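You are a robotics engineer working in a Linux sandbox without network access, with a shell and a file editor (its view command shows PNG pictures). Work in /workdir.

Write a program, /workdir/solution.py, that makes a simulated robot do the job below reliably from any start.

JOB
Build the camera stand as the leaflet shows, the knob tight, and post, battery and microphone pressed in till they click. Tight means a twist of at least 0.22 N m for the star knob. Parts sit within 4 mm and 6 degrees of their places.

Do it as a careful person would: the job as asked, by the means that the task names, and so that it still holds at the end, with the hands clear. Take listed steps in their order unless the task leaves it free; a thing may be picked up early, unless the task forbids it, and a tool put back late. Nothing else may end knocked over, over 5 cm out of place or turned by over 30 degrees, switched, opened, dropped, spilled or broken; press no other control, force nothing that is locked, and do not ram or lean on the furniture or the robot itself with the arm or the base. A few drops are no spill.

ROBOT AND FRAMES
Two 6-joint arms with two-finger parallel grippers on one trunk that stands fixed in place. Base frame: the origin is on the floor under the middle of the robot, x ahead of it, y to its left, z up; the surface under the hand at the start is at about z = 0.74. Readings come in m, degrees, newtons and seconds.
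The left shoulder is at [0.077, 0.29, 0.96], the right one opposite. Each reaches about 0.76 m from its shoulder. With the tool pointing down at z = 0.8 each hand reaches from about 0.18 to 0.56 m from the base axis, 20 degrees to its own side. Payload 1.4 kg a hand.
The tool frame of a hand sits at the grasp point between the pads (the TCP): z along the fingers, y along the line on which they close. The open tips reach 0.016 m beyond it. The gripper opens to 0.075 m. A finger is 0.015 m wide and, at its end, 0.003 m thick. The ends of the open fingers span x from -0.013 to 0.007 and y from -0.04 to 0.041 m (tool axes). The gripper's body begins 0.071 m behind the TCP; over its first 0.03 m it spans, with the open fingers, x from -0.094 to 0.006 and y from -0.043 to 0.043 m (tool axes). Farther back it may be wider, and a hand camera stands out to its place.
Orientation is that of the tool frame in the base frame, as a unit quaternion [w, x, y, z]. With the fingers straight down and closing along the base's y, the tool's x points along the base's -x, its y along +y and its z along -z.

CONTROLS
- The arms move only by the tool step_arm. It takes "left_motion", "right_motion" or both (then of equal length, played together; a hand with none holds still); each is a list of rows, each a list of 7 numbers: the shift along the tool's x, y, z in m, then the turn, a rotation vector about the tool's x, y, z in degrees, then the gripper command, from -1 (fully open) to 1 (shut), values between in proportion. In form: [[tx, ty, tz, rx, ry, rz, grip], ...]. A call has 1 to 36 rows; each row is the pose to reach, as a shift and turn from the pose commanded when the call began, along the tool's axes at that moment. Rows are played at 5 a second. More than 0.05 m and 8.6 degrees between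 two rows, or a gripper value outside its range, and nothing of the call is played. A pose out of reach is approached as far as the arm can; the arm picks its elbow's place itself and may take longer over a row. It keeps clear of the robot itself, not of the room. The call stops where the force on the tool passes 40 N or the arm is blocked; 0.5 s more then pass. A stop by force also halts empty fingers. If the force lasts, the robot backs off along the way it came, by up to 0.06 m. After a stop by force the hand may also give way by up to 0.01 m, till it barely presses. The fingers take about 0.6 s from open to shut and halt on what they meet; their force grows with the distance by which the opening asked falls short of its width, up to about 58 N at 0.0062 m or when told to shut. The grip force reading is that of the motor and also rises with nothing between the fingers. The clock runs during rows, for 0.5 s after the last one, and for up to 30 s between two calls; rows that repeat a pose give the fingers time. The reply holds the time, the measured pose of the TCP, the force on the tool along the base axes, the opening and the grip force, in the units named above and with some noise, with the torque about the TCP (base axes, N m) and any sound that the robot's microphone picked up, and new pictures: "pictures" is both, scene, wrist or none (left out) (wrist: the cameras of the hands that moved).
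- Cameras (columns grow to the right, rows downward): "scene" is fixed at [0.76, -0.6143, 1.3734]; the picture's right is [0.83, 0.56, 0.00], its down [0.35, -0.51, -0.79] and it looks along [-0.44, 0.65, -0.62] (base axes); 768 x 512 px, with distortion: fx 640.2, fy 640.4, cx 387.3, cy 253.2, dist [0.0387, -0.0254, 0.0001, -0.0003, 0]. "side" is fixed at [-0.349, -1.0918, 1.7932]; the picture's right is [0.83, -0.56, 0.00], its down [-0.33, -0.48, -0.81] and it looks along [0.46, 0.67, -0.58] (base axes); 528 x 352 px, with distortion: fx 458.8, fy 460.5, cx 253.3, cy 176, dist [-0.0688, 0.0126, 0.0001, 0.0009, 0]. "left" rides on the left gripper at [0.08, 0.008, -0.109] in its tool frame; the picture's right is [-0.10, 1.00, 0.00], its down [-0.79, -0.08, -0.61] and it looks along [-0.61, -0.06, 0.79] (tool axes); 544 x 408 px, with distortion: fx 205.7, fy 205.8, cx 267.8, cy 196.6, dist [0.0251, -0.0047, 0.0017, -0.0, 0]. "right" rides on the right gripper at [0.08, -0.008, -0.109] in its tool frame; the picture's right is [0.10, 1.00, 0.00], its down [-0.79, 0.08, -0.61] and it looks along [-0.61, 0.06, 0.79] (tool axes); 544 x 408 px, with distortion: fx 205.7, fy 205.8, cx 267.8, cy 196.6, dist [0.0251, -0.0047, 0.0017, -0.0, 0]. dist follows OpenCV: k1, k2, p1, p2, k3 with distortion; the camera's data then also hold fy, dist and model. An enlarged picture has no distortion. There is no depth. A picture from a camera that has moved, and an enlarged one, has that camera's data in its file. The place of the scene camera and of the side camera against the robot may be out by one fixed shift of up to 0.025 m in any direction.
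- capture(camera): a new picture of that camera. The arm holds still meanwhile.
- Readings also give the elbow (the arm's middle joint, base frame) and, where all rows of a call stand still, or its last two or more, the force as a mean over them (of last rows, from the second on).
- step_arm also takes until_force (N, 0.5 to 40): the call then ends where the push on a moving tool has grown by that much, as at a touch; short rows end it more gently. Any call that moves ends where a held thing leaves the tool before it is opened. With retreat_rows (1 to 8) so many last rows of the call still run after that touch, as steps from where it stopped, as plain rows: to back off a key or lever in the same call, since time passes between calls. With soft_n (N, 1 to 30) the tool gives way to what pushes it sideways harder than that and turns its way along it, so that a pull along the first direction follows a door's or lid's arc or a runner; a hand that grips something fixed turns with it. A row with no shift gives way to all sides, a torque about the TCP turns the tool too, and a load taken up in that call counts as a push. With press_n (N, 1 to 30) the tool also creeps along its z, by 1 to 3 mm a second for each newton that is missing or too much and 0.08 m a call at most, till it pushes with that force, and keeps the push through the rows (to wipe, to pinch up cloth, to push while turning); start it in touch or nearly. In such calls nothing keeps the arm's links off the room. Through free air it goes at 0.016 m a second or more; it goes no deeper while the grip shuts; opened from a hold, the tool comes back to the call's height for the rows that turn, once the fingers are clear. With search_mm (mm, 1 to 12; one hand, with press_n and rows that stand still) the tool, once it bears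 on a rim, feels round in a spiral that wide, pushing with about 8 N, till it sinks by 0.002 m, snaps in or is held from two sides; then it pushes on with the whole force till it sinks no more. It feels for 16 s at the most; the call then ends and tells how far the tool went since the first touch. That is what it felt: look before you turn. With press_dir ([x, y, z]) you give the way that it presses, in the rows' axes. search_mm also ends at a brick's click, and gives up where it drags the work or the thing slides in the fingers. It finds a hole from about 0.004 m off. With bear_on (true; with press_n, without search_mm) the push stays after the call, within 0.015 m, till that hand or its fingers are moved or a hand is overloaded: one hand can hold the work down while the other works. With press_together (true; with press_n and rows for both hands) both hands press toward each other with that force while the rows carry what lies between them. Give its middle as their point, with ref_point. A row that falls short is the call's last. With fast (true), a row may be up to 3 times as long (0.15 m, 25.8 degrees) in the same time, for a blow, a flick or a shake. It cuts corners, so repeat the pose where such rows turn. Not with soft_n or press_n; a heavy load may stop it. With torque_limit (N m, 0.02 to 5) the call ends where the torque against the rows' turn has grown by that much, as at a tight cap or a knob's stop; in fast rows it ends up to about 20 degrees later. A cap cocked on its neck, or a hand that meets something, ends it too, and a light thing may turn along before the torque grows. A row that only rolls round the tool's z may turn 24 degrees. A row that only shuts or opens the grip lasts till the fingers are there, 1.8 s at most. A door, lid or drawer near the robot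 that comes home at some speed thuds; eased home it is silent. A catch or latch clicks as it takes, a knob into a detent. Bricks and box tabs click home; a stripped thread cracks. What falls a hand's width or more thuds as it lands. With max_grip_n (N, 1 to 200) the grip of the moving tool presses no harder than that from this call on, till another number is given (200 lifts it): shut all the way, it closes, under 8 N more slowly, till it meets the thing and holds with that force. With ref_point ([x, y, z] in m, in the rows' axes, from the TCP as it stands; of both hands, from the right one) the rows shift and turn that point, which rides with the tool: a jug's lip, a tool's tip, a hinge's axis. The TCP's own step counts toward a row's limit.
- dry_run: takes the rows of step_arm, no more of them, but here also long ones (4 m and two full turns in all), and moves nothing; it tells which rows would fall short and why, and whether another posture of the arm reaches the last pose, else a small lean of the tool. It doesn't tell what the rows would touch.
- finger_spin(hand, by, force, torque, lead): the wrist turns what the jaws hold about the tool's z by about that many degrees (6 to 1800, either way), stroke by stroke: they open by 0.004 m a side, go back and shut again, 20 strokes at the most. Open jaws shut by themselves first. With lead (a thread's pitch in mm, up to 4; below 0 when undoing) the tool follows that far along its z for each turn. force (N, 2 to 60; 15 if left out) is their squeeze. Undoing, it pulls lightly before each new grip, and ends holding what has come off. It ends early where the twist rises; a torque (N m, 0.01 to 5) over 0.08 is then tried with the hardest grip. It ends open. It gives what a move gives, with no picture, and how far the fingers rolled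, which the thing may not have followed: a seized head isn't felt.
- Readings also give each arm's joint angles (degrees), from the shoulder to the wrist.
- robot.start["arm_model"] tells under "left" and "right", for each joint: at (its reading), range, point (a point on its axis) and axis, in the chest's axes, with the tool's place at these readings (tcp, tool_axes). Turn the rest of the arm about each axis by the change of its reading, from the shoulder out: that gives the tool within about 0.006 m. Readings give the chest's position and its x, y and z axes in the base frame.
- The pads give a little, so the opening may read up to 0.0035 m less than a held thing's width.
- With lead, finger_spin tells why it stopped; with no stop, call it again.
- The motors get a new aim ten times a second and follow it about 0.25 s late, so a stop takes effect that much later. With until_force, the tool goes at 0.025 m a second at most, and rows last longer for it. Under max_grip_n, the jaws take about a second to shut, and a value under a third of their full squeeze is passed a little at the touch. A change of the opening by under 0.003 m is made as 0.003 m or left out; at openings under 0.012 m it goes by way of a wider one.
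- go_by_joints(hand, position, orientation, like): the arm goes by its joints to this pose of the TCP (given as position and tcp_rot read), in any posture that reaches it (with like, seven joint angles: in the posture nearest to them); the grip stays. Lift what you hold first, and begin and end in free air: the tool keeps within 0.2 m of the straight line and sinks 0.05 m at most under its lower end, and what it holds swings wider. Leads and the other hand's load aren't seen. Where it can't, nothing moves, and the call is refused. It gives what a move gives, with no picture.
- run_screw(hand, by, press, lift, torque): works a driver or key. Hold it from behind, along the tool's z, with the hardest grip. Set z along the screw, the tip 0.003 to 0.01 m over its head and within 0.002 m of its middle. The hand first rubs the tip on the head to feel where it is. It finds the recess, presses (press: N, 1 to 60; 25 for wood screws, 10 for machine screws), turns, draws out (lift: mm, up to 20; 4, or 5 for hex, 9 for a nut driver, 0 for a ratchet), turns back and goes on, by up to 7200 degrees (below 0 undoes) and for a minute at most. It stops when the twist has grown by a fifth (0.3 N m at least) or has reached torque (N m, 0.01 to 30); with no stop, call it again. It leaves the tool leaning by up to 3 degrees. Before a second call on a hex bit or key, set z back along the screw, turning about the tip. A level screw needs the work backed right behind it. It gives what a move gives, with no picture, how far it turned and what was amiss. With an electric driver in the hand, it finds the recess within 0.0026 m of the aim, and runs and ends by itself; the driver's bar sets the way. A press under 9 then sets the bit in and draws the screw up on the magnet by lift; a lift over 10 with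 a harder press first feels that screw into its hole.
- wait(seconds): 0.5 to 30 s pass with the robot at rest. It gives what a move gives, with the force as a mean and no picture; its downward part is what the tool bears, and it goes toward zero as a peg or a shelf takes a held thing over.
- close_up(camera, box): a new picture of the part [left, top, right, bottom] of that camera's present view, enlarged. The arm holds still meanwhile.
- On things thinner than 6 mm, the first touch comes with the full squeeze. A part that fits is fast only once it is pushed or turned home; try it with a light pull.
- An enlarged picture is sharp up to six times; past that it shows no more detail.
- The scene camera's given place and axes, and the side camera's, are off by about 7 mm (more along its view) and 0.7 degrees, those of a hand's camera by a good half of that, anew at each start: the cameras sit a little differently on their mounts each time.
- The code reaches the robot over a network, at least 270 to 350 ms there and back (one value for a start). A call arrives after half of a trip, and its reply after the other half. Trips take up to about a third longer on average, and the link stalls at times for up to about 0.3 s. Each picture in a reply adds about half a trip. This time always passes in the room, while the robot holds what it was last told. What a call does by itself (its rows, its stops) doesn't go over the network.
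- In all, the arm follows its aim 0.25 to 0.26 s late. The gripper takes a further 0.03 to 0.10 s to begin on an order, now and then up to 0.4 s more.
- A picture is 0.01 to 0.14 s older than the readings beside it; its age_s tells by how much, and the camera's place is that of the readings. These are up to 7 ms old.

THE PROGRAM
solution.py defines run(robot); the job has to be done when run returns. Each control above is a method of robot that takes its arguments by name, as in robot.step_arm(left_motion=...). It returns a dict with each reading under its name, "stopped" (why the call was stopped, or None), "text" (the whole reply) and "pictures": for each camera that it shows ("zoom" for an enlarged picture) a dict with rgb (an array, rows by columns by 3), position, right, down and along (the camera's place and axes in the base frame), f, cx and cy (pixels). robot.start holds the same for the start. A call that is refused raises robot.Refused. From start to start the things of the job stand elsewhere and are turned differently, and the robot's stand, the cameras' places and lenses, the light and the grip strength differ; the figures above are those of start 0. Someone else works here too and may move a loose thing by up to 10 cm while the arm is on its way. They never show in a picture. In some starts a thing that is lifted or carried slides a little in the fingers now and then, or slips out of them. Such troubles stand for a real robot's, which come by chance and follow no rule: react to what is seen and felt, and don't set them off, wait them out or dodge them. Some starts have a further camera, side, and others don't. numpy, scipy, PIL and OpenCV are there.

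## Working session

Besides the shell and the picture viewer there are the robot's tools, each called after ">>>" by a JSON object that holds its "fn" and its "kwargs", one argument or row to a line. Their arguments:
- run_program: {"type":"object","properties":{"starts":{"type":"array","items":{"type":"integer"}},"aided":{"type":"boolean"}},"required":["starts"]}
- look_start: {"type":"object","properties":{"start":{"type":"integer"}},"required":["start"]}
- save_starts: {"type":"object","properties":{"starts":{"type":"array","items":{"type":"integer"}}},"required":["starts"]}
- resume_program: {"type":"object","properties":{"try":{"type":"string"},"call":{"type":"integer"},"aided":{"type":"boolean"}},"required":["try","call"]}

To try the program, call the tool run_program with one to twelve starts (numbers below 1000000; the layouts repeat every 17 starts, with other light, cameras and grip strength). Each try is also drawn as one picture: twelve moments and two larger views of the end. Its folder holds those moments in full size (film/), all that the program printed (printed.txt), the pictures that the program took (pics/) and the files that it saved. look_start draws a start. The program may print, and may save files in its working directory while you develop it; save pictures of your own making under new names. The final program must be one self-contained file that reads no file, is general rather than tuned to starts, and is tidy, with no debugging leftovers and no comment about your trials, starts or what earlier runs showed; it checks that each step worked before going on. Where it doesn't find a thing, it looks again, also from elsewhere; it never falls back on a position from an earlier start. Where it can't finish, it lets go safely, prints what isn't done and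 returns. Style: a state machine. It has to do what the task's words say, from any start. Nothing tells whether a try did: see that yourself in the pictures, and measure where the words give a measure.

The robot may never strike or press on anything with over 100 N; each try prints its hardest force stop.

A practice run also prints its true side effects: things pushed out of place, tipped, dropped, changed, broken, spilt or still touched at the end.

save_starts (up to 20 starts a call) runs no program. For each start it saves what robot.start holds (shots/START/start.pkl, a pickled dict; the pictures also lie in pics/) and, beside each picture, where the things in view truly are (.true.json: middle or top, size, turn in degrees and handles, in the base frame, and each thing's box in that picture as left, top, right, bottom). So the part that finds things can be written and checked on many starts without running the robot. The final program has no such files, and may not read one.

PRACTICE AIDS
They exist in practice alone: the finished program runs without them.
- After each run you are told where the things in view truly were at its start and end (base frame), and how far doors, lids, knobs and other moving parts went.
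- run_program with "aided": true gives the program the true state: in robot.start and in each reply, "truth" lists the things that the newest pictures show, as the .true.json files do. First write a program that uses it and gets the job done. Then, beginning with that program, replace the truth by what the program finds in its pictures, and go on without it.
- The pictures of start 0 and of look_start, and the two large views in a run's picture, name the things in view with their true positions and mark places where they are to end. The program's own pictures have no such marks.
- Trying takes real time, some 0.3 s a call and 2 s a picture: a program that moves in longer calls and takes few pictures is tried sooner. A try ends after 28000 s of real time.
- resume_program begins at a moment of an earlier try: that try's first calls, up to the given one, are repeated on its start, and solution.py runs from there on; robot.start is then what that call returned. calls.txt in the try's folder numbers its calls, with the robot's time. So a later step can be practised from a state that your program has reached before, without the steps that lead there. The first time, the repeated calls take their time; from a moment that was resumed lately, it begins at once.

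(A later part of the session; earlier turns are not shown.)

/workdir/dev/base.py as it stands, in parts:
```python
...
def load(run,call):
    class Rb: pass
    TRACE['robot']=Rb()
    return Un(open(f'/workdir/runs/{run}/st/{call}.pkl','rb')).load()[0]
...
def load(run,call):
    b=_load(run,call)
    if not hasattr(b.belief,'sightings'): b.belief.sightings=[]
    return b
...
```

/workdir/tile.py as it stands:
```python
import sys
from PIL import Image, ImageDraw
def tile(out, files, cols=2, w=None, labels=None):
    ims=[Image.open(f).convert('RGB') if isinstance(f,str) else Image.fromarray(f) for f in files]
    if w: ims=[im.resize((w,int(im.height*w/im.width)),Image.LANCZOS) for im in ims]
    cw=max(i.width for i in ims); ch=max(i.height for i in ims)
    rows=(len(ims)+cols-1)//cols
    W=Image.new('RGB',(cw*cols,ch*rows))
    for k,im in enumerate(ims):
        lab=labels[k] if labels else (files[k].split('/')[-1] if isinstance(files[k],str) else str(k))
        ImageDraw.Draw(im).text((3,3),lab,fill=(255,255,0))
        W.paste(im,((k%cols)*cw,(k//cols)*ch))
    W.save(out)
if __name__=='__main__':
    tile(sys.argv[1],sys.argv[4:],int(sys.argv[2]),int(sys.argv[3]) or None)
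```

View /workdir/runs/038_start147/film.png

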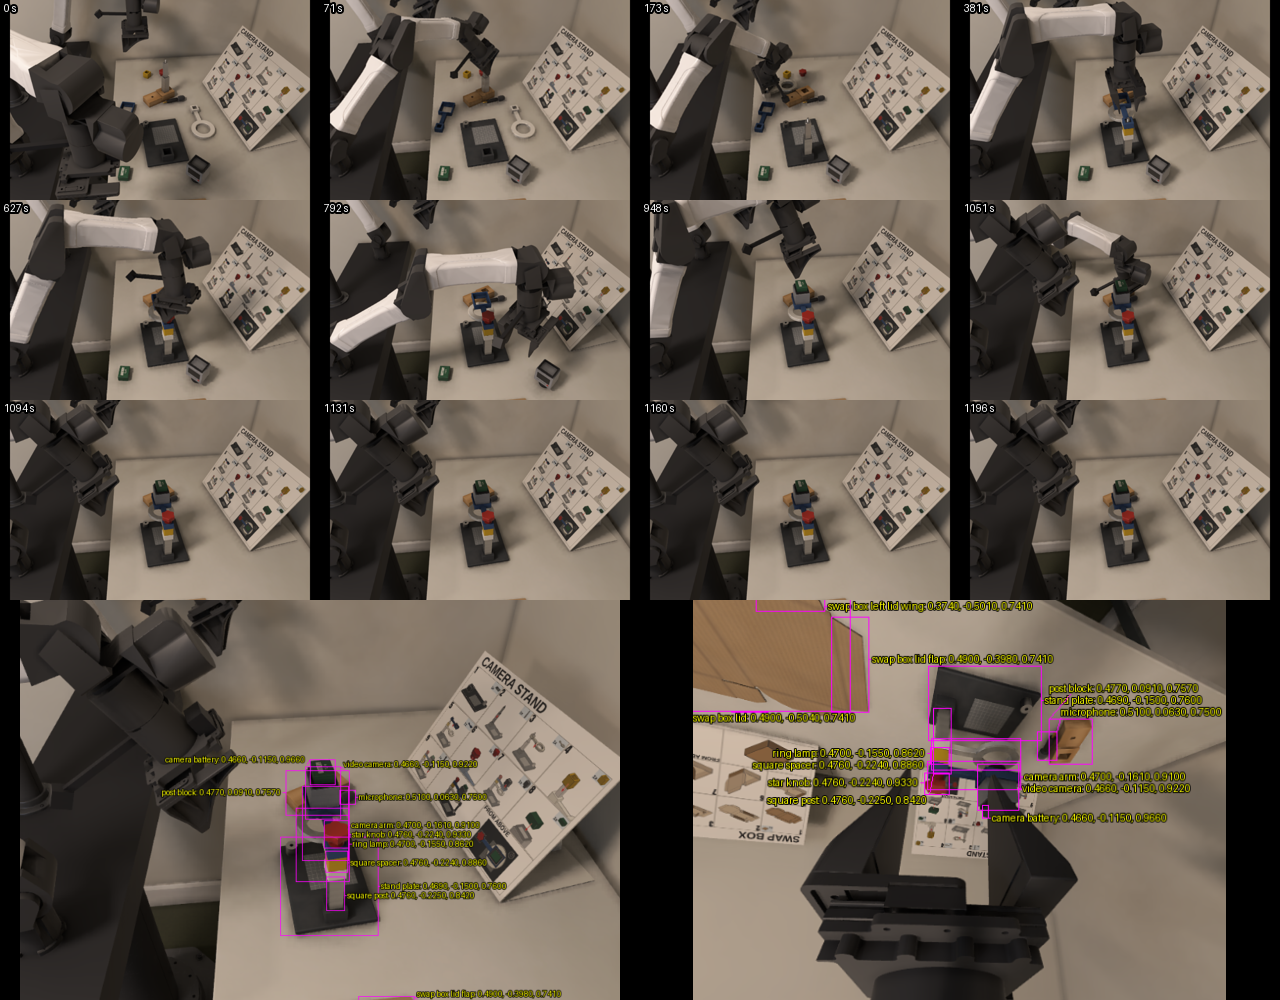

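```bash
cd /workdir/runs/038_start147; ls; cat printed.txt; awk '{print $1,$2,$4}' calls.txt | sed -n '430,568p' | paste -sd' ' | fold -w 220; ls pics | grep png | tail -75 | paste -sd' '; grep -H "start" /dev/null; for d in ../0*_start{11,28,45,62,79,96,113,130}; do [ -d $d ] && echo $d $(cat $d/printed.txt 2>/dev/null | head -2); done
```

```text
calls.txt
film
film.png
pics
printed.txt
solution.py
Not done: the microphone is not mounted
430 904.9 step_arm 431 905.2 close_up 432 906.8 step_arm 433 908.8 step_arm 434 909.2 close_up 435 910.1 close_up 436 916.0 step_arm 437 916.2 capture 438 916.9 close_up 439 917.6 close_up 440 921.9 step_arm 441 922.2 cl
ose_up 442 923.0 close_up 443 923.7 close_up 444 928.4 step_arm 445 936.2 step_arm 446 936.6 close_up 447 937.2 close_up 448 941.9 step_arm 449 943.1 step_arm 450 944.6 step_arm 451 946.8 step_arm 452 947.1 close_up 453 
947.7 close_up 454 948.3 capture 455 953.7 step_arm 456 955.1 step_arm 457 959.0 step_arm 458 959.3 capture 459 960.1 close_up 460 960.7 close_up 461 963.2 step_arm 462 963.5 close_up 463 968.2 step_arm 464 968.5 close_u
p 465 970.2 step_arm 466 972.2 step_arm 467 972.5 close_up 468 973.6 close_up 469 976.9 step_arm 470 978.3 wait 471 979.4 go_by_joints 472 980.7 wait 473 982.1 step_arm 474 984.4 step_arm 475 984.7 capture 476 987.4 clos
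e_up 477 988.0 close_up 478 992.0 step_arm 479 992.3 capture 480 992.9 capture 481 993.6 capture 482 994.2 capture 483 996.7 close_up 484 997.4 close_up 485 1000.3 close_up 486 1001.0 close_up 487 1002.9 close_up 488 100
3.6 close_up 489 1005.5 close_up 490 1006.9 close_up 491 1008.6 close_up 492 1009.2 close_up 493 1009.8 close_up 494 1010.4 capture 495 1021.8 step_arm 496 1025.7 step_arm 497 1026.0 capture 498 1027.1 close_up 499 1027.
8 close_up 500 1029.5 wait 501 1031.3 step_arm 502 1031.7 capture 503 1047.8 wait 504 1049.6 step_arm 505 1050.0 capture 506 1050.7 capture 507 1055.3 step_arm 508 1055.6 capture 509 1056.2 capture 510 1056.8 capture 511
 1057.4 capture 512 1058.7 close_up 513 1060.0 close_up 514 1060.6 close_up 515 1061.5 close_up 516 1062.2 close_up 517 1062.8 capture 518 1087.0 wait 519 1089.3 step_arm 520 1089.6 capture 521 1090.2 capture 522 1091.5 
close_up 523 1093.9 step_arm 524 1094.2 capture 525 1094.9 capture 526 1095.5 capture 527 1096.0 capture 528 1097.4 close_up 529 1098.9 close_up 530 1099.5 close_up 531 1100.6 close_up 532 1101.3 close_up 533 1101.8 capt
ure 534 1123.4 wait 535 1125.6 step_arm 536 1125.9 capture 537 1126.6 capture 538 1127.8 close_up 539 1130.2 step_arm 540 1130.5 capture 541 1131.1 capture 542 1131.7 capture 543 1132.3 capture 544 1133.3 close_up 545 11
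34.5 close_up 546 1135.1 close_up 547 1136.2 close_up 548 1136.8 close_up 549 1137.3 capture 550 1156.6 wait 551 1158.8 step_arm 552 1159.1 capture 553 1159.8 capture 554 1160.9 close_up 555 1163.3 step_arm 556 1163.6 ca
pture 557 1164.3 capture 558 1164.9 capture 559 1165.6 capture 560 1166.7 close_up 561 1167.9 close_up 562 1168.4 close_up 563 1169.6 close_up 564 1170.2 close_up 565 1170.8 capture 566 1192.0 wait 567 1194.3 step_arm 56
8 1196.3 step_arm
516_zoom.png 523_scene.png 524_zoom.png 525_zoom.png 527_scene.png 528_right.png 529_left.png 530_side.png 531_zoom.png 532_zoom.png 533_zoom.png 534_zoom.png 535_zoom.png 536_zoom.png 537_zoom.png 538_zoom.png 539_zoom.png 540_zoom.png 541_zoom.png 542_scene.png 545_left.png 546_zoom.png 547_zoom.png 550_scene.png 553_scene.png 554_scene.png 556_scene.png 557_right.png 558_left.png 559_side.png 560_zoom.png 561_zoom.png 562_zoom.png 563_zoom.png 564_zoom.png 565_scene.png 568_scene.png 569_scene.png 570_zoom.png 572_scene.png 573_right.png 574_left.png 575_side.png 576_zoom.png 577_zoom.png 578_zoom.png 579_zoom.png 580_zoom.png 581_scene.png 584_scene.png 585_scene.png 586_zoom.png 588_scene.png 589_right.png 590_left.png 591_side.png 592_zoom.png 593_zoom.png 594_zoom.png 595_zoom.png 596_zoom.png 597_scene.png 600_scene.png 601_scene.png 602_zoom.png 604_scene.png 605_right.png 606_left.png 607_side.png 608_zoom.png 609_zoom.png 610_zoom.png 611_zoom.png 612_zoom.png 613_scene.png
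../020_start28
../025_start62
../028_start96
../030_start113
../036_start130
```

```bash
cd /workdir/runs/038_start147; python3 - <<'E'
import glob,os,json
calls=[int(l.split()[0]) for l in open('calls.txt') if l.split()[-1] in('close_up','capture')]
files=sorted((f for f in glob.glob('pics/*.png') if '/000_' not in f),key=lambda f:int(os.path.basename(f).split('_')[0]))
print(len(calls),len(files))
for c,f in zip(calls,files):
    if 458<=c<=517: print(c,f,[round(v,2) for v in json.load(open(f[:-4]+'.json'))['position']])
E
```

```text
296 296
458 pics/506_left.png [0.43, 0.06, 0.89]
459 pics/507_zoom.png [0.43, 0.06, 0.89]
460 pics/508_zoom.png [0.42, -0.75, 1.46]
462 pics/510_zoom.png [0.44, 0.06, 0.86]
464 pics/512_zoom.png [0.45, 0.06, 0.84]
467 pics/515_zoom.png [0.45, 0.06, 0.85]
468 pics/516_zoom.png [0.42, -0.75, 1.46]
475 pics/523_scene.png [0.42, -0.75, 1.46]
476 pics/524_zoom.png [0.42, -0.75, 1.46]
477 pics/525_zoom.png [0.42, -0.75, 1.46]
479 pics/527_scene.png [0.42, -0.75, 1.46]
480 pics/528_right.png [0.17, -0.29, 1.08]
481 pics/529_left.png [0.17, 0.29, 1.08]
482 pics/530_side.png [0.82, -1.14, 2.08]
483 pics/531_zoom.png [0.42, -0.75, 1.46]
484 pics/532_zoom.png [0.42, -0.75, 1.46]
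485 pics/533_zoom.png [0.17, 0.29, 1.08]
486 pics/534_zoom.png [0.17, 0.29, 1.08]
487 pics/535_zoom.png [0.17, -0.29, 1.08]
488 pics/536_zoom.png [0.17, -0.29, 1.08]
489 pics/537_zoom.png [0.82, -1.14, 2.08]
490 pics/538_zoom.png [0.82, -1.14, 2.08]
491 pics/539_zoom.png [0.42, -0.75, 1.46]
492 pics/540_zoom.png [0.17, -0.29, 1.08]
493 pics/541_zoom.png [0.17, 0.29, 1.08]
494 pics/542_scene.png [0.42, -0.75, 1.46]
497 pics/545_left.png [0.39, -0.02, 0.87]
498 pics/546_zoom.png [0.39, -0.02, 0.87]
499 pics/547_zoom.png [0.42, -0.75, 1.46]
502 pics/550_scene.png [0.42, -0.75, 1.46]
505 pics/553_scene.png [0.42, -0.75, 1.46]
506 pics/554_scene.png [0.42, -0.75, 1.46]
508 pics/556_scene.png [0.42, -0.75, 1.46]
509 pics/557_right.png [0.17, -0.29, 1.08]
510 pics/558_left.png [0.17, 0.29, 1.09]
511 pics/559_side.png [0.82, -1.14, 2.08]
512 pics/560_zoom.png [0.42, -0.75, 1.46]
513 pics/561_zoom.png [0.17, 0.29, 1.09]
514 pics/562_zoom.png [0.17, 0.29, 1.09]
515 pics/563_zoom.png [0.17, -0.29, 1.08]
516 pics/564_zoom.png [0.42, -0.75, 1.46]
517 pics/565_scene.png [0.42, -0.75, 1.46]
```

```bash
cd /workdir/dev; cat src/g_plan.py
```

```text
# ---------------------------------------------------------------- planning

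PERCHES = {side: [joints_for(side, downward((x, -y * s, z), heading * DEG * s, tilt * DEG))
                  for x, y, z, heading, tilt in ((0.29, 0.25, 1.03, 15, 30), (0.27, 0.22, 1.15, 15, 42),
                                                 (0.27, 0.32, 1.04, 12, 28), (0.28, 0.33, 1.18, 0, 48))]
           for side, s in SIDE.items()}
SPARE_OPENING, BACK_OFF, LIFT, HOVER = 15 * MM, 40 * MM, 14 * MM, 9 * MM
REGRASP_COST, FRAGILE, LAST_RESORT, TIGHT, INLAND = 3.0, 1.5, 20.0, 0.36, 0.08
KNOB_GRIP, KNOB_OPENING = np.array([0, 0, 20 * MM]), 52 * MM
DETOURS = ((0.09, 0.02, 0), (0, 0, 0.08), (0.14, 0.07, 0), (0.22, 0.14, 0), (0.03, 0.08, 0), (0.28, 0.2, 0))
GRIP_DEPTHS = ((3 * MM, 0.0), (8 * MM, 0.15), (11.5 * MM, 0.45), (14.5 * MM, 1.0))


def other(side):
    return "left" if side == "right" else "right"


def finger_points(opening):
    """Balls that fill both fingers, in the tool's frame."""
    one = FINGER_BALLS + [0, opening / 2, 0, 0]
    return np.vstack([one, one * [1, -1, 1, 1]])


def placed_balls(T, balls):
    return np.c_[apply(T, balls[:, :3]), balls[:, 3]]


def link_balls(joints):
    """Balls along the forearm and the wrist."""
    forearm = joints[2] + np.linspace(0, 1, 8)[:, None] * (joints[3] - joints[2])
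    link = unit(joints[4] - joints[3])
    outward = unit(np.cross(link, np.cross(joints[2] - joints[1], joints[3] - joints[2])))
    return np.c_[np.vstack([forearm, (joints[3] + joints[4]) / 2, joints[4] + 0.05 * outward]), np.full(10, 0.036)]


def upper_arm_balls(joints):
    return np.c_[joints[1] + np.linspace(0, 1, 6)[:, None] * (joints[2] - joints[1]), np.full(6, 0.045)]


def arm_balls(belief, side, q):
    """Balls that roughly fill an arm with open fingers."""
    T, joints, _ = chain(side, q + belief.joint_error(side, q))
    T, joints = belief.mounting(side) @ T, apply(belief.mounting(side), joints)
    hand = placed_balls(T, np.vstack([HAND_BALLS, finger_points(FULL_OPENING)[::9]]))
    return np.vstack([hand, link_balls(joints), upper_arm_balls(joints)])


def gap_between(a, b):
    return (np.linalg.norm(a[:, None, :3] - b[:, :3], axis=2) - a[:, 3:] - b[:, 3]).min()


def beyond(fence, points):
    """How far each point lies outside a convex outline on the table."""
    return (points[:, :2] @ fence[:, :2].T + fence[:, 2]).max(1)


def shortened(path, toward):
    """A path's postures after the first, with the corners cut as far as the straight ways have room."""
    path = [a + (b - a) * share for a, b in zip(path, path[1:]) for share in (0, 1 / 3, 2 / 3)] + path[-1:]
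    short, at = [], 0
    while at < len(path) - 1:
        at = next(j for j in range(len(path) - 1, at, -1) if j == at + 1 or toward(path[at], path[j]) is path[j])
        short.append(path[at])
    return short


def route_length(side, a, b):
    A, B = tool_pose(side, a), tool_pose(side, b)
    return norm(A[:3, 3] - B[:3, 3]) + 0.12 * norm(b - a)


class Ground:
    """The part of the table that is known to be free of other things: where the kit lay, and what was seen bare."""

    def __init__(self):
        self.corners, self.bare = np.zeros((0, 2)), np.zeros(Overhead.GRID.shape[:2], np.uint8)
        self.left_limit = 0.42
        self.note_parts([])

    def cells(self, points):
        cells = np.round((points[:, :2] - Overhead.GRID[0, 0, :2]) / Overhead.CELL).astype(np.int32)
        return np.clip(cells, 0, np.array(self.bare.shape[::-1], np.int32) - 1)

    def note_parts(self, footprints, laid_out=True):
        """Parts that are laid out lie well away from the wall on the left; one that has strayed may lie at it."""
        for points in footprints:
            outline = cv2.convexHull(self.cells(points))
            cv2.fillConvexPoly(self.bare, outline, 1)
            cv2.polylines(self.bare, [outline], True, 1, 9)
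        self.corners = np.vstack([self.corners] + [points[:, :2] for points in footprints])
        self.near_edge, far = self.corners[:, 0].min(initial=0.4), self.corners[:, 0].max(initial=0.45)
        before_robot = [(x, y) for x in (0.0, min(0.5, far - 0.14)) for y in (-0.38, 0.38)]
        self.fence = ConvexHull(np.vstack([self.corners, before_robot])).equations
        self.left_limit = max([self.left_limit] + [points[:, 1].max() + 0.08 * laid_out for points in footprints])

    def free(self):
        """The cells that are bare, but for specks, and well away from all that is not."""
        return cv2.erode(cv2.dilate(self.bare, np.ones((7, 7))), np.ones((13, 13)))

    def carries(self, points, free):
        u, v = self.cells(points).T
        return points[:, 0].min() > self.near_edge and beyond(self.fence, points).max() < 0 and free[v, u].all()


class Room:
    """What one arm, with whatever it holds, has to keep clear of.

    Beyond the ground that the kit was laid out on, the arm stays above a slope, for other things stand there.
    """

    def __init__(self, belief, ground, side, seated=(), mate=None):
        self.side, self.mounting = side, belief.mounting(side)
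        self.error = belief.joint_error(side, belief.joints[side])
        self.poses = {name: belief.where(name) for name in PARTS if name in belief and belief.root(name) != side}
        for name in seated:
            self.poses[name] = self.seat(name)
        self.things = {name: (PARTS[name].shape, inv(T), apply(T, PARTS[name].shape.middle))
                       for name, T in self.poses.items()}
        self.mate = arm_balls(belief, other(side), belief.joints[other(side)] if mate is None else mate)
        self.fence, self.wall, self.edge = ground.fence, ground.left_limit, ground.near_edge

    def seat(self, name):
        return self.poses[PARTS[name].host] @ PARTS[name].seat

    def joints(self, T):
        return joints_for(self.side, inv(self.mounting) @ T) - self.error

    def tool(self, q):
        return self.mounting @ tool_pose(self.side, q + self.error)

    def strain(self, T):
        """How awkward these tool poses are; infinite out of reach."""
        q = self.joints(T)
        room, tilt = joint_room(q), np.arccos(np.clip(-T[..., 2, 2], -1, 1))
        cost = (0.35 * (tilt / (30 * DEG)) ** 2 + (np.maximum(14 * DEG - room, 0) / (12 * DEG)) ** 2
                + 0.15 * (q[..., 5] / (90 * DEG)) ** 2 + (np.maximum(q[..., 0] - 50 * DEG, 0) / (11 * DEG)) ** 2)
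        return np.where(room > 2 * DEG, cost, np.inf)

    def gap_to_things(self, balls, skip=()):
        gap = 0.05
        for name, (shape, back, middle) in self.things.items():
            near = np.linalg.norm(balls[:, :3] - middle, axis=1) - balls[:, 3] < shape.radius + gap
            if name not in skip and near.any():
                gap = min(gap, (shape.distance(apply(back, balls[near, :3])) - balls[near, 3]).min())
        return gap

    def gaps(self, q, opening, load=None, skip=()):
        """The free space round the arm and its load (points in the tool's frame): to things, and to the table."""
        T, joints, _ = chain(self.side, q + self.error)
        T, joints = self.mounting @ T, apply(self.mounting, joints)
        hand = np.vstack([finger_points(opening), HAND_BALLS + [0, 0, 0, 3 * MM]]
                         + ([] if load is None else [np.c_[load, np.zeros(len(load))]]))
        hand = placed_balls(T, hand)
        balls = np.vstack([hand, link_balls(joints)])
        _, y, z, radius = balls.T
        slope = (0.04 + 0.45 * (z - TABLE) - radius - beyond(self.fence, balls)).min()
        trunk = np.minimum(np.maximum(hand[:, 0] - 0.16, hand[:, 2] - 0.92),
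                           np.hypot(hand[:, 0] - 0.05, hand[:, 1]) - 0.06) - hand[:, 3]
        arms = gap_between(np.vstack([balls[radius > 8 * MM], balls[::7]]), self.mate)
        if load is not None:
            arms = min(arms, gap_between(hand[-len(load)::3], upper_arm_balls(joints)))
        self.why = dict(slope=slope - .02, wall=self.wall - (y + radius).max(), trunk=trunk.min(), mate=arms - .035, table=(z - radius).min() - TABLE, **{n: self.gap_to_things(balls, [m for m in self.things if m != n]) for n in self.things if n not in skip}) if TRACE.get('why') else None  #dev
        bounds = min(slope - 0.02, self.wall - (y + radius).max(), trunk.min(), arms - 0.035)
        return min(self.gap_to_things(balls, skip), bounds + 0.03 if bounds > 0 else bounds), (z - radius).min() - TABLE

    def close_quarters(self, name, tool, width, opening, rise, least=0.0):
        """The drawback of taking or leaving a part with this tool pose; infinite if something is in the way."""
        worst = 0.0
        for T, apart in ((tool, opening), (tool, width), (shift(z=rise) @ tool, width),
                         (tool @ shift(z=-BACK_OFF / 2), opening), (tool @ shift(z=-BACK_OFF), opening),
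                         (shift(z=rise / 2) @ tool, width))[:5 + (rise > 2 * LIFT)]:
            q = self.joints(T)
            self.why = dict(reach=-1)  #dev
            if joint_room(q) < 1.5 * DEG:
                return np.inf
            things, table = self.gaps(q, apart, None, [name])
            if things < least + MM or table < least:
                return np.inf
            worst = max(worst, 0.8 * (1 - things / (7 * MM)), 0.3 * (1 - table / (3 * MM)))
        return worst

    def way_out(self, T, opening):
        """The tool pose backed off along the fingers till the hand is in the clear, as far as it reaches."""
        best = T
        for back in np.arange(0.02, 0.141, 0.01):
            q = self.joints(T @ shift(z=-back))
            things, table = self.gaps(q, opening) if joint_room(q) > 1.5 * DEG else (0, 0)
            if things < MM:
                break
            best = T @ shift(z=-back)
            if back > BACK_OFF and things > 0.025 and table > 0.045:
                break
        return best

    def route(self, start, goal, opening, load=None, ease=1.0, effort=60, inland=False):
        """Postures that lead from one to another, or None; ease scales the room to spare.

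        Trees of paths grow from both ends till they meet, and the path is then cut short.
        Inland, the load stays low and well over the table, or no nearer to its edge than at the ends.
        """
        side = self.side
        ends = [(self.tool(q), *self.gaps(q, opening, load)) for q in (start, goal)]
        middle = load.mean(0) if inland else np.zeros(3)
        brink = min([self.edge + INLAND] + [apply(E, middle)[0] - 0.015 for E, _, _ in ends]) if inland else -np.inf

        def roomy(q):
            T, (things, table) = self.tool(q), self.gaps(q, opening, load)
            away = [norm(T[:3, 3] - E[:3, 3]) + 0.03 * angle_of(inv(E) @ T) for E, _, _ in ends]
            return (apply(T, middle)[0] > brink and (not inland or apply(T, middle)[2] < TABLE + 0.3)
                    and things >= min([0.025 * ease] + [gap - 1.5 * MM + 0.15 * ease * max(d - 0.03, 0)
                                                        for (_, gap, _), d in zip(ends, away)])
                    and table >= min([0.09 * ease] + [gap - 1.5 * MM + 0.35 * ease * d
                                                      for (_, _, gap), d in zip(ends, away)]))

        def toward(a, b):
            """The last posture with room on the straight way from a to b."""
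            count, last = int(route_length(side, a, b) / 0.016) + 1, a
            for k in range(1, count + 1):
                if not roomy(a + (b - a) * k / count):
                    return last
                last = a + (b - a) * k / count
            return b

        def nearest(tree, q):
            return min(tree, key=lambda path: norm((path[-1] - q) * [3, 3, 2.5, 1.2, 1, 0.6]))

        def extend(tree, path, target):
            q = toward(path[-1], target)
            if q is not path[-1]:
                tree.append(path + [q])
                return tree[-1]

        self.last_route = ends, 0  #dev
        if toward(start, goal) is goal:
            return [goal]
        trees, dice = [[[start]], [[goal]]], np.random.default_rng(effort)
        promise = [[min(gap, 0.04)] for _, gap, _ in ends]
        for k in range(effort):
            near, far = trees[k % 2], trees[1 - k % 2]
            at = 0 if k < 2 * len(DETOURS) else int(np.argmax(promise[k % 2]))
            promise[k % 2][at] -= MM
            grown = extend(near, near[at], self.detour(self.tool(near[at][-1]), k // 2, dice, middle, brink))
            met = grown and extend(far, nearest(far, grown[-1]), grown[-1])
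            if met and met[-1] is grown[-1]:
                self.last_route = ends, k  #dev
                return shortened(grown + met[-2::-1] if k % 2 == 0 else met + grown[-2::-1], toward)
            for tree, merits in zip(trees, promise):
                merits += [min(self.gaps(path[-1], opening, load)[0], 0.04) for path in tree[len(merits):]]
        return None

    def detour(self, T, k, dice, middle, brink):
        """The k-th posture to try as a waypoint from a tool pose: above and behind it first, then at random."""
        inward = unit((shoulder(self.side) - T[:3, 3]) * [1, 1, 0])
        for attempt in range(30):
            if k < len(DETOURS):
                up, near, back = np.array(DETOURS[k]) * 0.85 ** attempt
                S = shift(*(up * Z + near * inward)) @ T @ shift(z=-back)
            else:
                size = dice.choice([0.06, 0.15])
                S = shift(*dice.normal(size / 2 * Z, size)) @ T @ pose(rot(dice.normal(0, 3 * size, 3)))
            q = self.joints(shift(max(brink + 0.025 - apply(S, middle)[0], 0)) @ S)
            if joint_room(q) > 2 * DEG:
                return q
        return PERCHES[self.side][0]

    def viewpoints(self, target, opening, turned, normal):
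        """Postures from which the hand's camera sees a point well, and a face with this normal; the best first."""
        heading = np.arctan2(*(target - shoulder(self.side))[1::-1])
        sight, poses, costs = np.array([-0.3, 0, 0.954]), [], []
        for turn, tilt, distance in product(np.radians([-70, -35, 0, 35, 70]), np.radians([-12, 3, 18, 33, 48]),
                                            (0.24, 0.31, 0.39, 0.47)):
            T = downward(target, heading + turn, tilt)
            poses.append(T @ shift(*-(SIDE_MOUNTS[self.side][:3, 3] + distance * sight)))
            facing = -normal @ T[:3, :3] @ sight
            costs.append(7 * distance - 2.5 * facing + 1.2 * abs(turn - turned) if facing > 0.4 else np.inf)
        poses = np.array(poses)
        costs = np.array(costs) + self.strain(poses)
        for k in np.argsort(costs)[:np.isfinite(costs).sum()]:
            q = self.joints(poses[k])
            things, table = self.gaps(q, opening)
            if things > 0.03 and table > 0.1:
                yield q


class Grasps:
    """All the ways to hold a part: tool poses in its frame, with the width between the pads and a drawback."""

    PAD = np.array([(x, 0, z) for x in range(-6, 7, 3) for z in range(0, 16, 3)]) * MM

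< truncated lines 292-390 >
        skin = apply(rest, part.skin[::len(part.skin) // 40 + 1])
        places = [np.array([x, y, TABLE]) for x in np.arange(0.25, 0.6, 0.03) for y in np.arange(-0.33, 0.34, 0.035)]
        places = [p for p in places if self.ground.carries(p + 0.025 * np.array([X, -X, Y, -Y]), free)]
        tries = [pose(rz(yaw), place) for place in places for yaw in np.arange(0, part.period(rest) - 0.01, 15 * DEG)]
        found = []
        for k in np.random.default_rng(0).permutation(len(tries)):
            points = apply(tries[k], skin)
            if self.ground.carries(points, free):
                gap = min(room.gap_to_things(np.c_[points, np.zeros(len(points))], [name]) for room in rooms)
                if gap > 0.012:
                    found.append((tries[k] @ rest, max(0.0, 1 - gap / 0.04)))
            if len(found) == 260:
                break
        return found

    def plan(self, name, held=None, seated=(), early=False):
        """The next carry of a part that lies somewhere or is held (as by that plan); None if there is no way.

        With `seated`, it plans as if those parts were mounted. With `early` as well, the part is first
        taken to a spot now, from where it can be mounted then.
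        """
        if name not in self.grasps:
            self.grasps[name] = Grasps(PARTS[name])
        plan = self.cheapest(name, held, seated, early)
        if plan is None and held is None and early == bool(seated) and self.improvise(name):
            plan = self.cheapest(name, held, seated, early)
        return plan

    def cheapest(self, name, held, seated, early):
        search, rests = Search(self, name, held, seated, early), list(PARTS[name].stops)
        for _ in range(6):
            best = search.best()
            while rests and (best is None or best[0] > (LAST_RESORT if search.spots else REGRASP_COST + 2)):
                search.add_spots(rests.pop(0))
                best = search.best()
            if best is None or (seated and not early) or self.passable(name, best[1]):
                break
            trace("no route for", name, best[1].side, round(float(best[0]), 2))  #dev
            search.discourage(best[1])
            best = None
        trace("plan", name, len(seated), early, best and (best[1].side, round(float(best[0]), 2), round(float(best[1].width), 4), (best[1].grasp[:3, 3] * 1e3).round().tolist(), "skew", round(best[1].skew / DEG), "tilt", round(np.degrees(np.arccos(-(search.here @ best[1].grasp)[2, 2]))), None if best[1].spot is None else best[1].spot[:2, 3].round(2).tolist()))  #dev

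    def parking(self, name, held):
        """A carry that puts a held part down anywhere, in any resting pose, whatever is to come after."""
        part, room = PARTS[name], self.room(held.side, (), True)
        grasp = self.belief.between(name, held.side)[0]
        spots = [(T @ S, drawback) for rest in part.rests for T, drawback in self.spots(name, rest, [room])
                 for S in part.likenesses if (rest @ S @ grasp)[2, 2] < -0.2]
        costs = [room.strain(T @ grasp) + drawback + 4 * abs((T @ grasp)[2, 1]) for T, drawback in spots]
        roomy = (spots[k][0] for k in np.argsort(costs)[:np.isfinite(costs).sum()] if np.isfinite(
            room.close_quarters(name, spots[k][0] @ grasp, held.width, held.width + SPARE_OPENING / 2, LIFT, -MM)))
        plans = (Plan(held.side, grasp, held.width, held.cost, 0.0, None, T) for T in islice(roomy, 6))
        return next((plan for plan in plans if self.passable(name, plan)), None)

    def skews(self, name):
        """The turns by which a part may be taken askew; it has to be small and to lie free."""
        part = PARTS[name]
        if part.shape.radius > 0.06 or self.belief.parent[name] is not None:
            return np.zeros(1)
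        return np.radians([0, -10, 10, -20, 20] + [-35, 35] * (len(part.turns) > 12))

    def improvise(self, name):
        """Adds grasps, drawn at random near the usual ones, that reach a hemmed-in part; True if there are any."""
        grasps, here, added = self.grasps[name], self.belief.where(name), 0
        dice, usual = np.random.default_rng(len(grasps.poses)), np.flatnonzero(grasps.suit(here))
        rooms = [self.room(side, (), True) for side in SIDE]
        for k in dice.choice(usual, 12000 * bool(len(usual))):
            room, skew, width = rooms[dice.integers(2)], dice.choice(self.skews(name)), grasps.widths[k]
            x, z, pitch = dice.uniform([-9 * MM, -9 * MM, -4 * DEG], [9 * MM, 0, 4 * DEG])
            G = grasps.poses[k] @ pose(ry(pitch), (x, 0, z))
            tool, opening = askew(here @ G, skew), opening_for(width, here @ G, skew)
            if added < 25 and np.isfinite(room.strain(tool)):
                loss = 1 - grasps.purchase(G, width) / max(grasps.purchase(grasps.poses[k], width), 0.2)
                if (loss < 0.4 and np.isfinite(room.close_quarters(name, tool, width, opening, self.lift_for(name)))
                        and grasps.fits(G, width)):
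                    grasps.add(G, width, grasps.costs[k] + 0.5 + 2 * max(loss, 0))
                    added += 1
        trace("improvised", name, added)  #dev
        return added > 0

    def stations(self, name, plan, room):
        """The tool's poses on a carry: before the pick, after the lift, above the goal, and at the goal."""
        here = self.belief.where(name)
        pick = plan.pick(here)
        goal = (room.seat(name) @ plan.likeness if plan.spot is None else plan.spot) @ plan.grasp
        above = shift(z=PARTS[name].clear + HOVER if plan.spot is None else LIFT) @ goal
        if self.belief.parent[name] in SIDE:
            return pick, pick, above, goal
        return room.way_out(pick, plan.opening(here)), shift(z=self.lift_for(name)) @ pick, above, goal

    def stroke(self):
        """The hand and the tool poses, in the knob's upright frame, of the longest clockwise stroke round the knob."""
        centre, best = self.belief.where("knob")[:3, 3], (0, None, None)
        for side, tilt in product(SIDE, np.radians([0, 12, 22, 32, 42])):
            room, run = self.room(side, (), True), []
            ahead = np.arctan2(*(centre - shoulder(side))[1::-1])
            for heading in ahead + np.radians(np.arange(110, -111, -10)):
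                grasp = downward(KNOB_GRIP, heading, tilt) @ shift(2 * MM, 0, -5 * MM)
                q = room.joints(shift(*centre) @ grasp)
                fine = joint_room(q) > 7 * DEG and room.gaps(q, KNOB_OPENING, None, ["knob"])[0] > 6 * MM
                run = run + [grasp] if fine else []
                if min(len(run), 17) - 8 * tilt > best[0]:
                    best = (min(len(run), 17) - 8 * tilt, side, run)
        return best[1:]

    def passable(self, name, plan):
        """Whether there are ways to the part and with it to its goal."""
        room = self.room(plan.side, (), True)
        before, lifted, above, _ = room.joints(np.array(self.stations(name, plan, room)))
        if self.belief.parent[name] not in SIDE:
            opening = plan.opening(self.belief.where(name))
            if room.route(PERCHES[plan.side][0], before, opening, None, TIGHT, 120) is None:
                trace("  no way there", why_ends(room, opening))  #dev
                return False
            del room.things[name]
        load = apply(inv(plan.grasp), PARTS[name].skin)
        way = room.route(lifted, above, plan.width, load, TIGHT, 120)
        trace("  carry", way is not None, why_ends(room, plan.width, load))  #dev
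        return way is not None


class Search:
    """The cheapest chain of carries. Costs start from reach alone; close quarters are checked on the best chain."""

    def __init__(self, planner, name, held, seated, early):
        belief, part, grasps = planner.belief, PARTS[name], planner.grasps[name]
        self.planner, self.name, self.early, self.here = planner, name, early, belief.where(name)
        self.later = {side: planner.room(side, seated, True) for side in SIDE}
        self.now = {side: planner.room(side, (), True) for side in SIDE} if early else self.later
        self.holder = belief.parent[name] if belief.parent[name] in SIDE else None
        pickable = grasps.suit(self.here) & (self.holder is None)
        useful = np.flatnonzero(np.any([pickable] + [grasps.suit(shift(z=TABLE) @ rest) for rest in part.stops], 0))
        self.sides, self.useful = np.repeat(list(SIDE), len(useful)), np.tile(useful, 2)
        self.poses, self.widths, self.costs = (a[self.useful] for a in (grasps.poses, grasps.widths, grasps.costs))
        pickable = pickable[self.useful]
        if self.holder:
            self.poses = np.concatenate([self.poses, [belief.between(name, self.holder)[0]]])
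            self.sides, self.widths, self.costs, pickable = map(
                np.append, (self.sides, self.widths, self.costs, pickable), (held.side, held.width, held.cost, False))
        self.skews = planner.skews(name)
        self.goals = self.later["left"].seat(name) @ np.array(part.goals)
        self.picking = np.full((len(self.poses), len(self.skews)), np.inf)
        self.seating = np.full((len(self.poses), len(self.goals)), np.inf)
        for side, room in self.later.items():
            mine = (self.sides == side) & pickable
            tools = self.here @ self.poses[mine]
            costs = self.costs[mine] + 4 * np.maximum(np.abs(tools[:, 2, 1]) - 0.1, 0)
            for tool in (T for taken, hand, T in planner.failed if (taken, hand) == (name, side)):
                costs = costs + 3 * (np.abs(tools - tool) < [0.2, 0.2, 0.2, 0.02]).all((1, 2))
            for j, skew in enumerate(self.skews):
                self.picking[mine, j] = 0.6 * room.strain(askew(tools, skew)) + costs + 4 * abs(skew)
            mine = self.sides == side
            tools = self.goals @ self.poses[mine, None]
            self.seating[mine] = (0.8 * (room.strain(tools) + room.strain(shift(z=part.clear + HOVER) @ tools))
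                                  + LAST_RESORT * (self.costs[mine, None] >= 3))
        self.spots, self.resting, self.checked = [], np.zeros((len(self.poses), 0), np.float32), set()
        if self.holder:
            self.picking[-1, 0] = 0.0
            self.checked.add(("pick", len(self.poses) - 1, 0))

    def add_spots(self, rest):
        spots = self.planner.spots(self.name, rest, {self.now["left"], self.later["left"]})
        suits = self.planner.grasps[self.name].suit(shift(z=TABLE) @ rest)[self.useful]
        suits &= np.abs((rest @ self.poses)[:len(suits), 2, 1]) < 0.55
        if self.holder:
            suits = np.append(suits, (rest @ self.poses[-1])[2, 2] < -0.2)
        resting = np.full((len(self.poses), len(spots)), np.inf, np.float32)
        for side, room in self.later.items():
            mine = (self.sides == side) & suits
            sloping = 4 * np.maximum(np.abs((rest @ self.poses[mine])[:, 2, 1]) - 0.1, 0)
            for j, (T, drawback) in enumerate(spots):
                resting[mine, j] = 0.6 * room.strain(T @ self.poses[mine]) + drawback / 2 + sloping
        self.spots += [T for T, _ in spots]
        self.resting = np.hstack([self.resting, resting])

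    def discourage(self, plan):
        """Makes the grasps like that of a plan dearer, or (for a part in the hand) its goal."""
        if not self.holder:
            alike = np.abs(self.poses - plan.grasp)[:, :3, :3].max((1, 2)) < 0.3
            self.picking[alike & (self.sides == plan.side)] += 1.5
        elif plan.spot is None:
            self.seating[-1, np.argmin(self.seating[-1])] += 4
        else:
            self.resting[-1, [norm(T[:3, 3] - plan.spot[:3, 3]) < 0.06 for T in self.spots]] += 4

    def check(self, table, key, rooms, tool, rise, skew=0.0):
        """Adds the cost of close quarters to an entry, once; True if that changed little.

        A pose that would fail if the part sat a little turned in the fingers costs extra.
        """
        if key in self.checked:
            return True
        self.checked.add(key)
        side, width = self.sides[key[1]], self.widths[key[1]]
        opening, tool = opening_for(width, tool, skew), askew(tool, skew)
        least = -MM if self.holder and key[1] == len(self.poses) - 1 else 0.0
        added = max(room[side].close_quarters(self.name, tool, width, opening, rise, least) for room in rooms)
        if key[0] != "pick" and not least and np.isfinite(added):
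            added += FRAGILE * any(np.isinf(rooms[-1][side].close_quarters(
                self.name, tool @ pose(ry(turn)), width, opening, rise, -MM)) for turn in (-3 * DEG, 3 * DEG))
        table[key[1:]] += added
        return added < 0.05

    def best(self):
        """The cost of the cheapest chain and its first carry."""
        part, lift = PARTS[self.name], self.planner.lift_for(self.name)
        live = np.flatnonzero(np.isfinite(self.resting).any(1))
        for _ in range(1500):
            picking, direct = self.picking.min(1), self.seating.min(1)
            onward, stopping, from_spot = direct, [np.full(len(direct), np.inf)], []
            while len(live) and len(from_spot) < 3 and not (from_spot and (picking + onward).min() < LAST_RESORT):
                totals = self.resting[live] + (self.costs + onward)[live, None].astype(np.float32)
                from_spot.append((totals.min(0), live[totals.argmin(0)]))
                stopping.append(stopping[0].copy())
                stopping[-1][live] = (self.resting[live] + from_spot[-1][0]).min(1) + REGRASP_COST
                onward = np.minimum(direct, stopping[-1])
            costs = picking + (stopping[-1] if self.early else onward)
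            k = first = int(np.argmin(costs))
            if not np.isfinite(costs[k]):
                return None
            s = int(np.argmin(self.picking[k]))
            sound = self.check(self.picking, ("pick", k, s), [self.now], self.here @ self.poses[k], lift, self.skews[s])
            stops, level = [], len(from_spot)
            while stopping[level][k] < direct[k] or (self.early and not stops):
                level -= 1
                j = int(np.argmin(self.resting[k] + from_spot[level][0]))
                stops.append(self.spots[j])
                for k in (k, from_spot[level][1][j]):
                    sound &= self.check(self.resting, ("rest", k, j), [self.now, self.later][:1 + self.early],
                                        self.spots[j] @ self.poses[k], LIFT)
            g = int(np.argmin(self.seating[k]))
            sound &= self.check(self.seating, ("seat", k, g), [self.later],
                                self.goals[g] @ self.poses[k], part.clear + HOVER)
            if sound:
                return costs[first], Plan(str(self.sides[first]), self.poses[first], self.widths[first],
                                          self.costs[first], self.skews[s],
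                                          *((None, stops[0]) if stops else (part.goals[g], None)))
        return None
```

```bash
cd /workdir; P=runs/038_start147/pics; python3 tile.py view/v.png 3 440 $P/507_zoom.png $P/515_zoom.png $P/516_zoom.png $P/545_left.png $P/546_zoom.png $P/547_zoom.png $P/534_zoom.png $P/540_zoom.png $P/541_zoom.png
```

```text
(no output)
```

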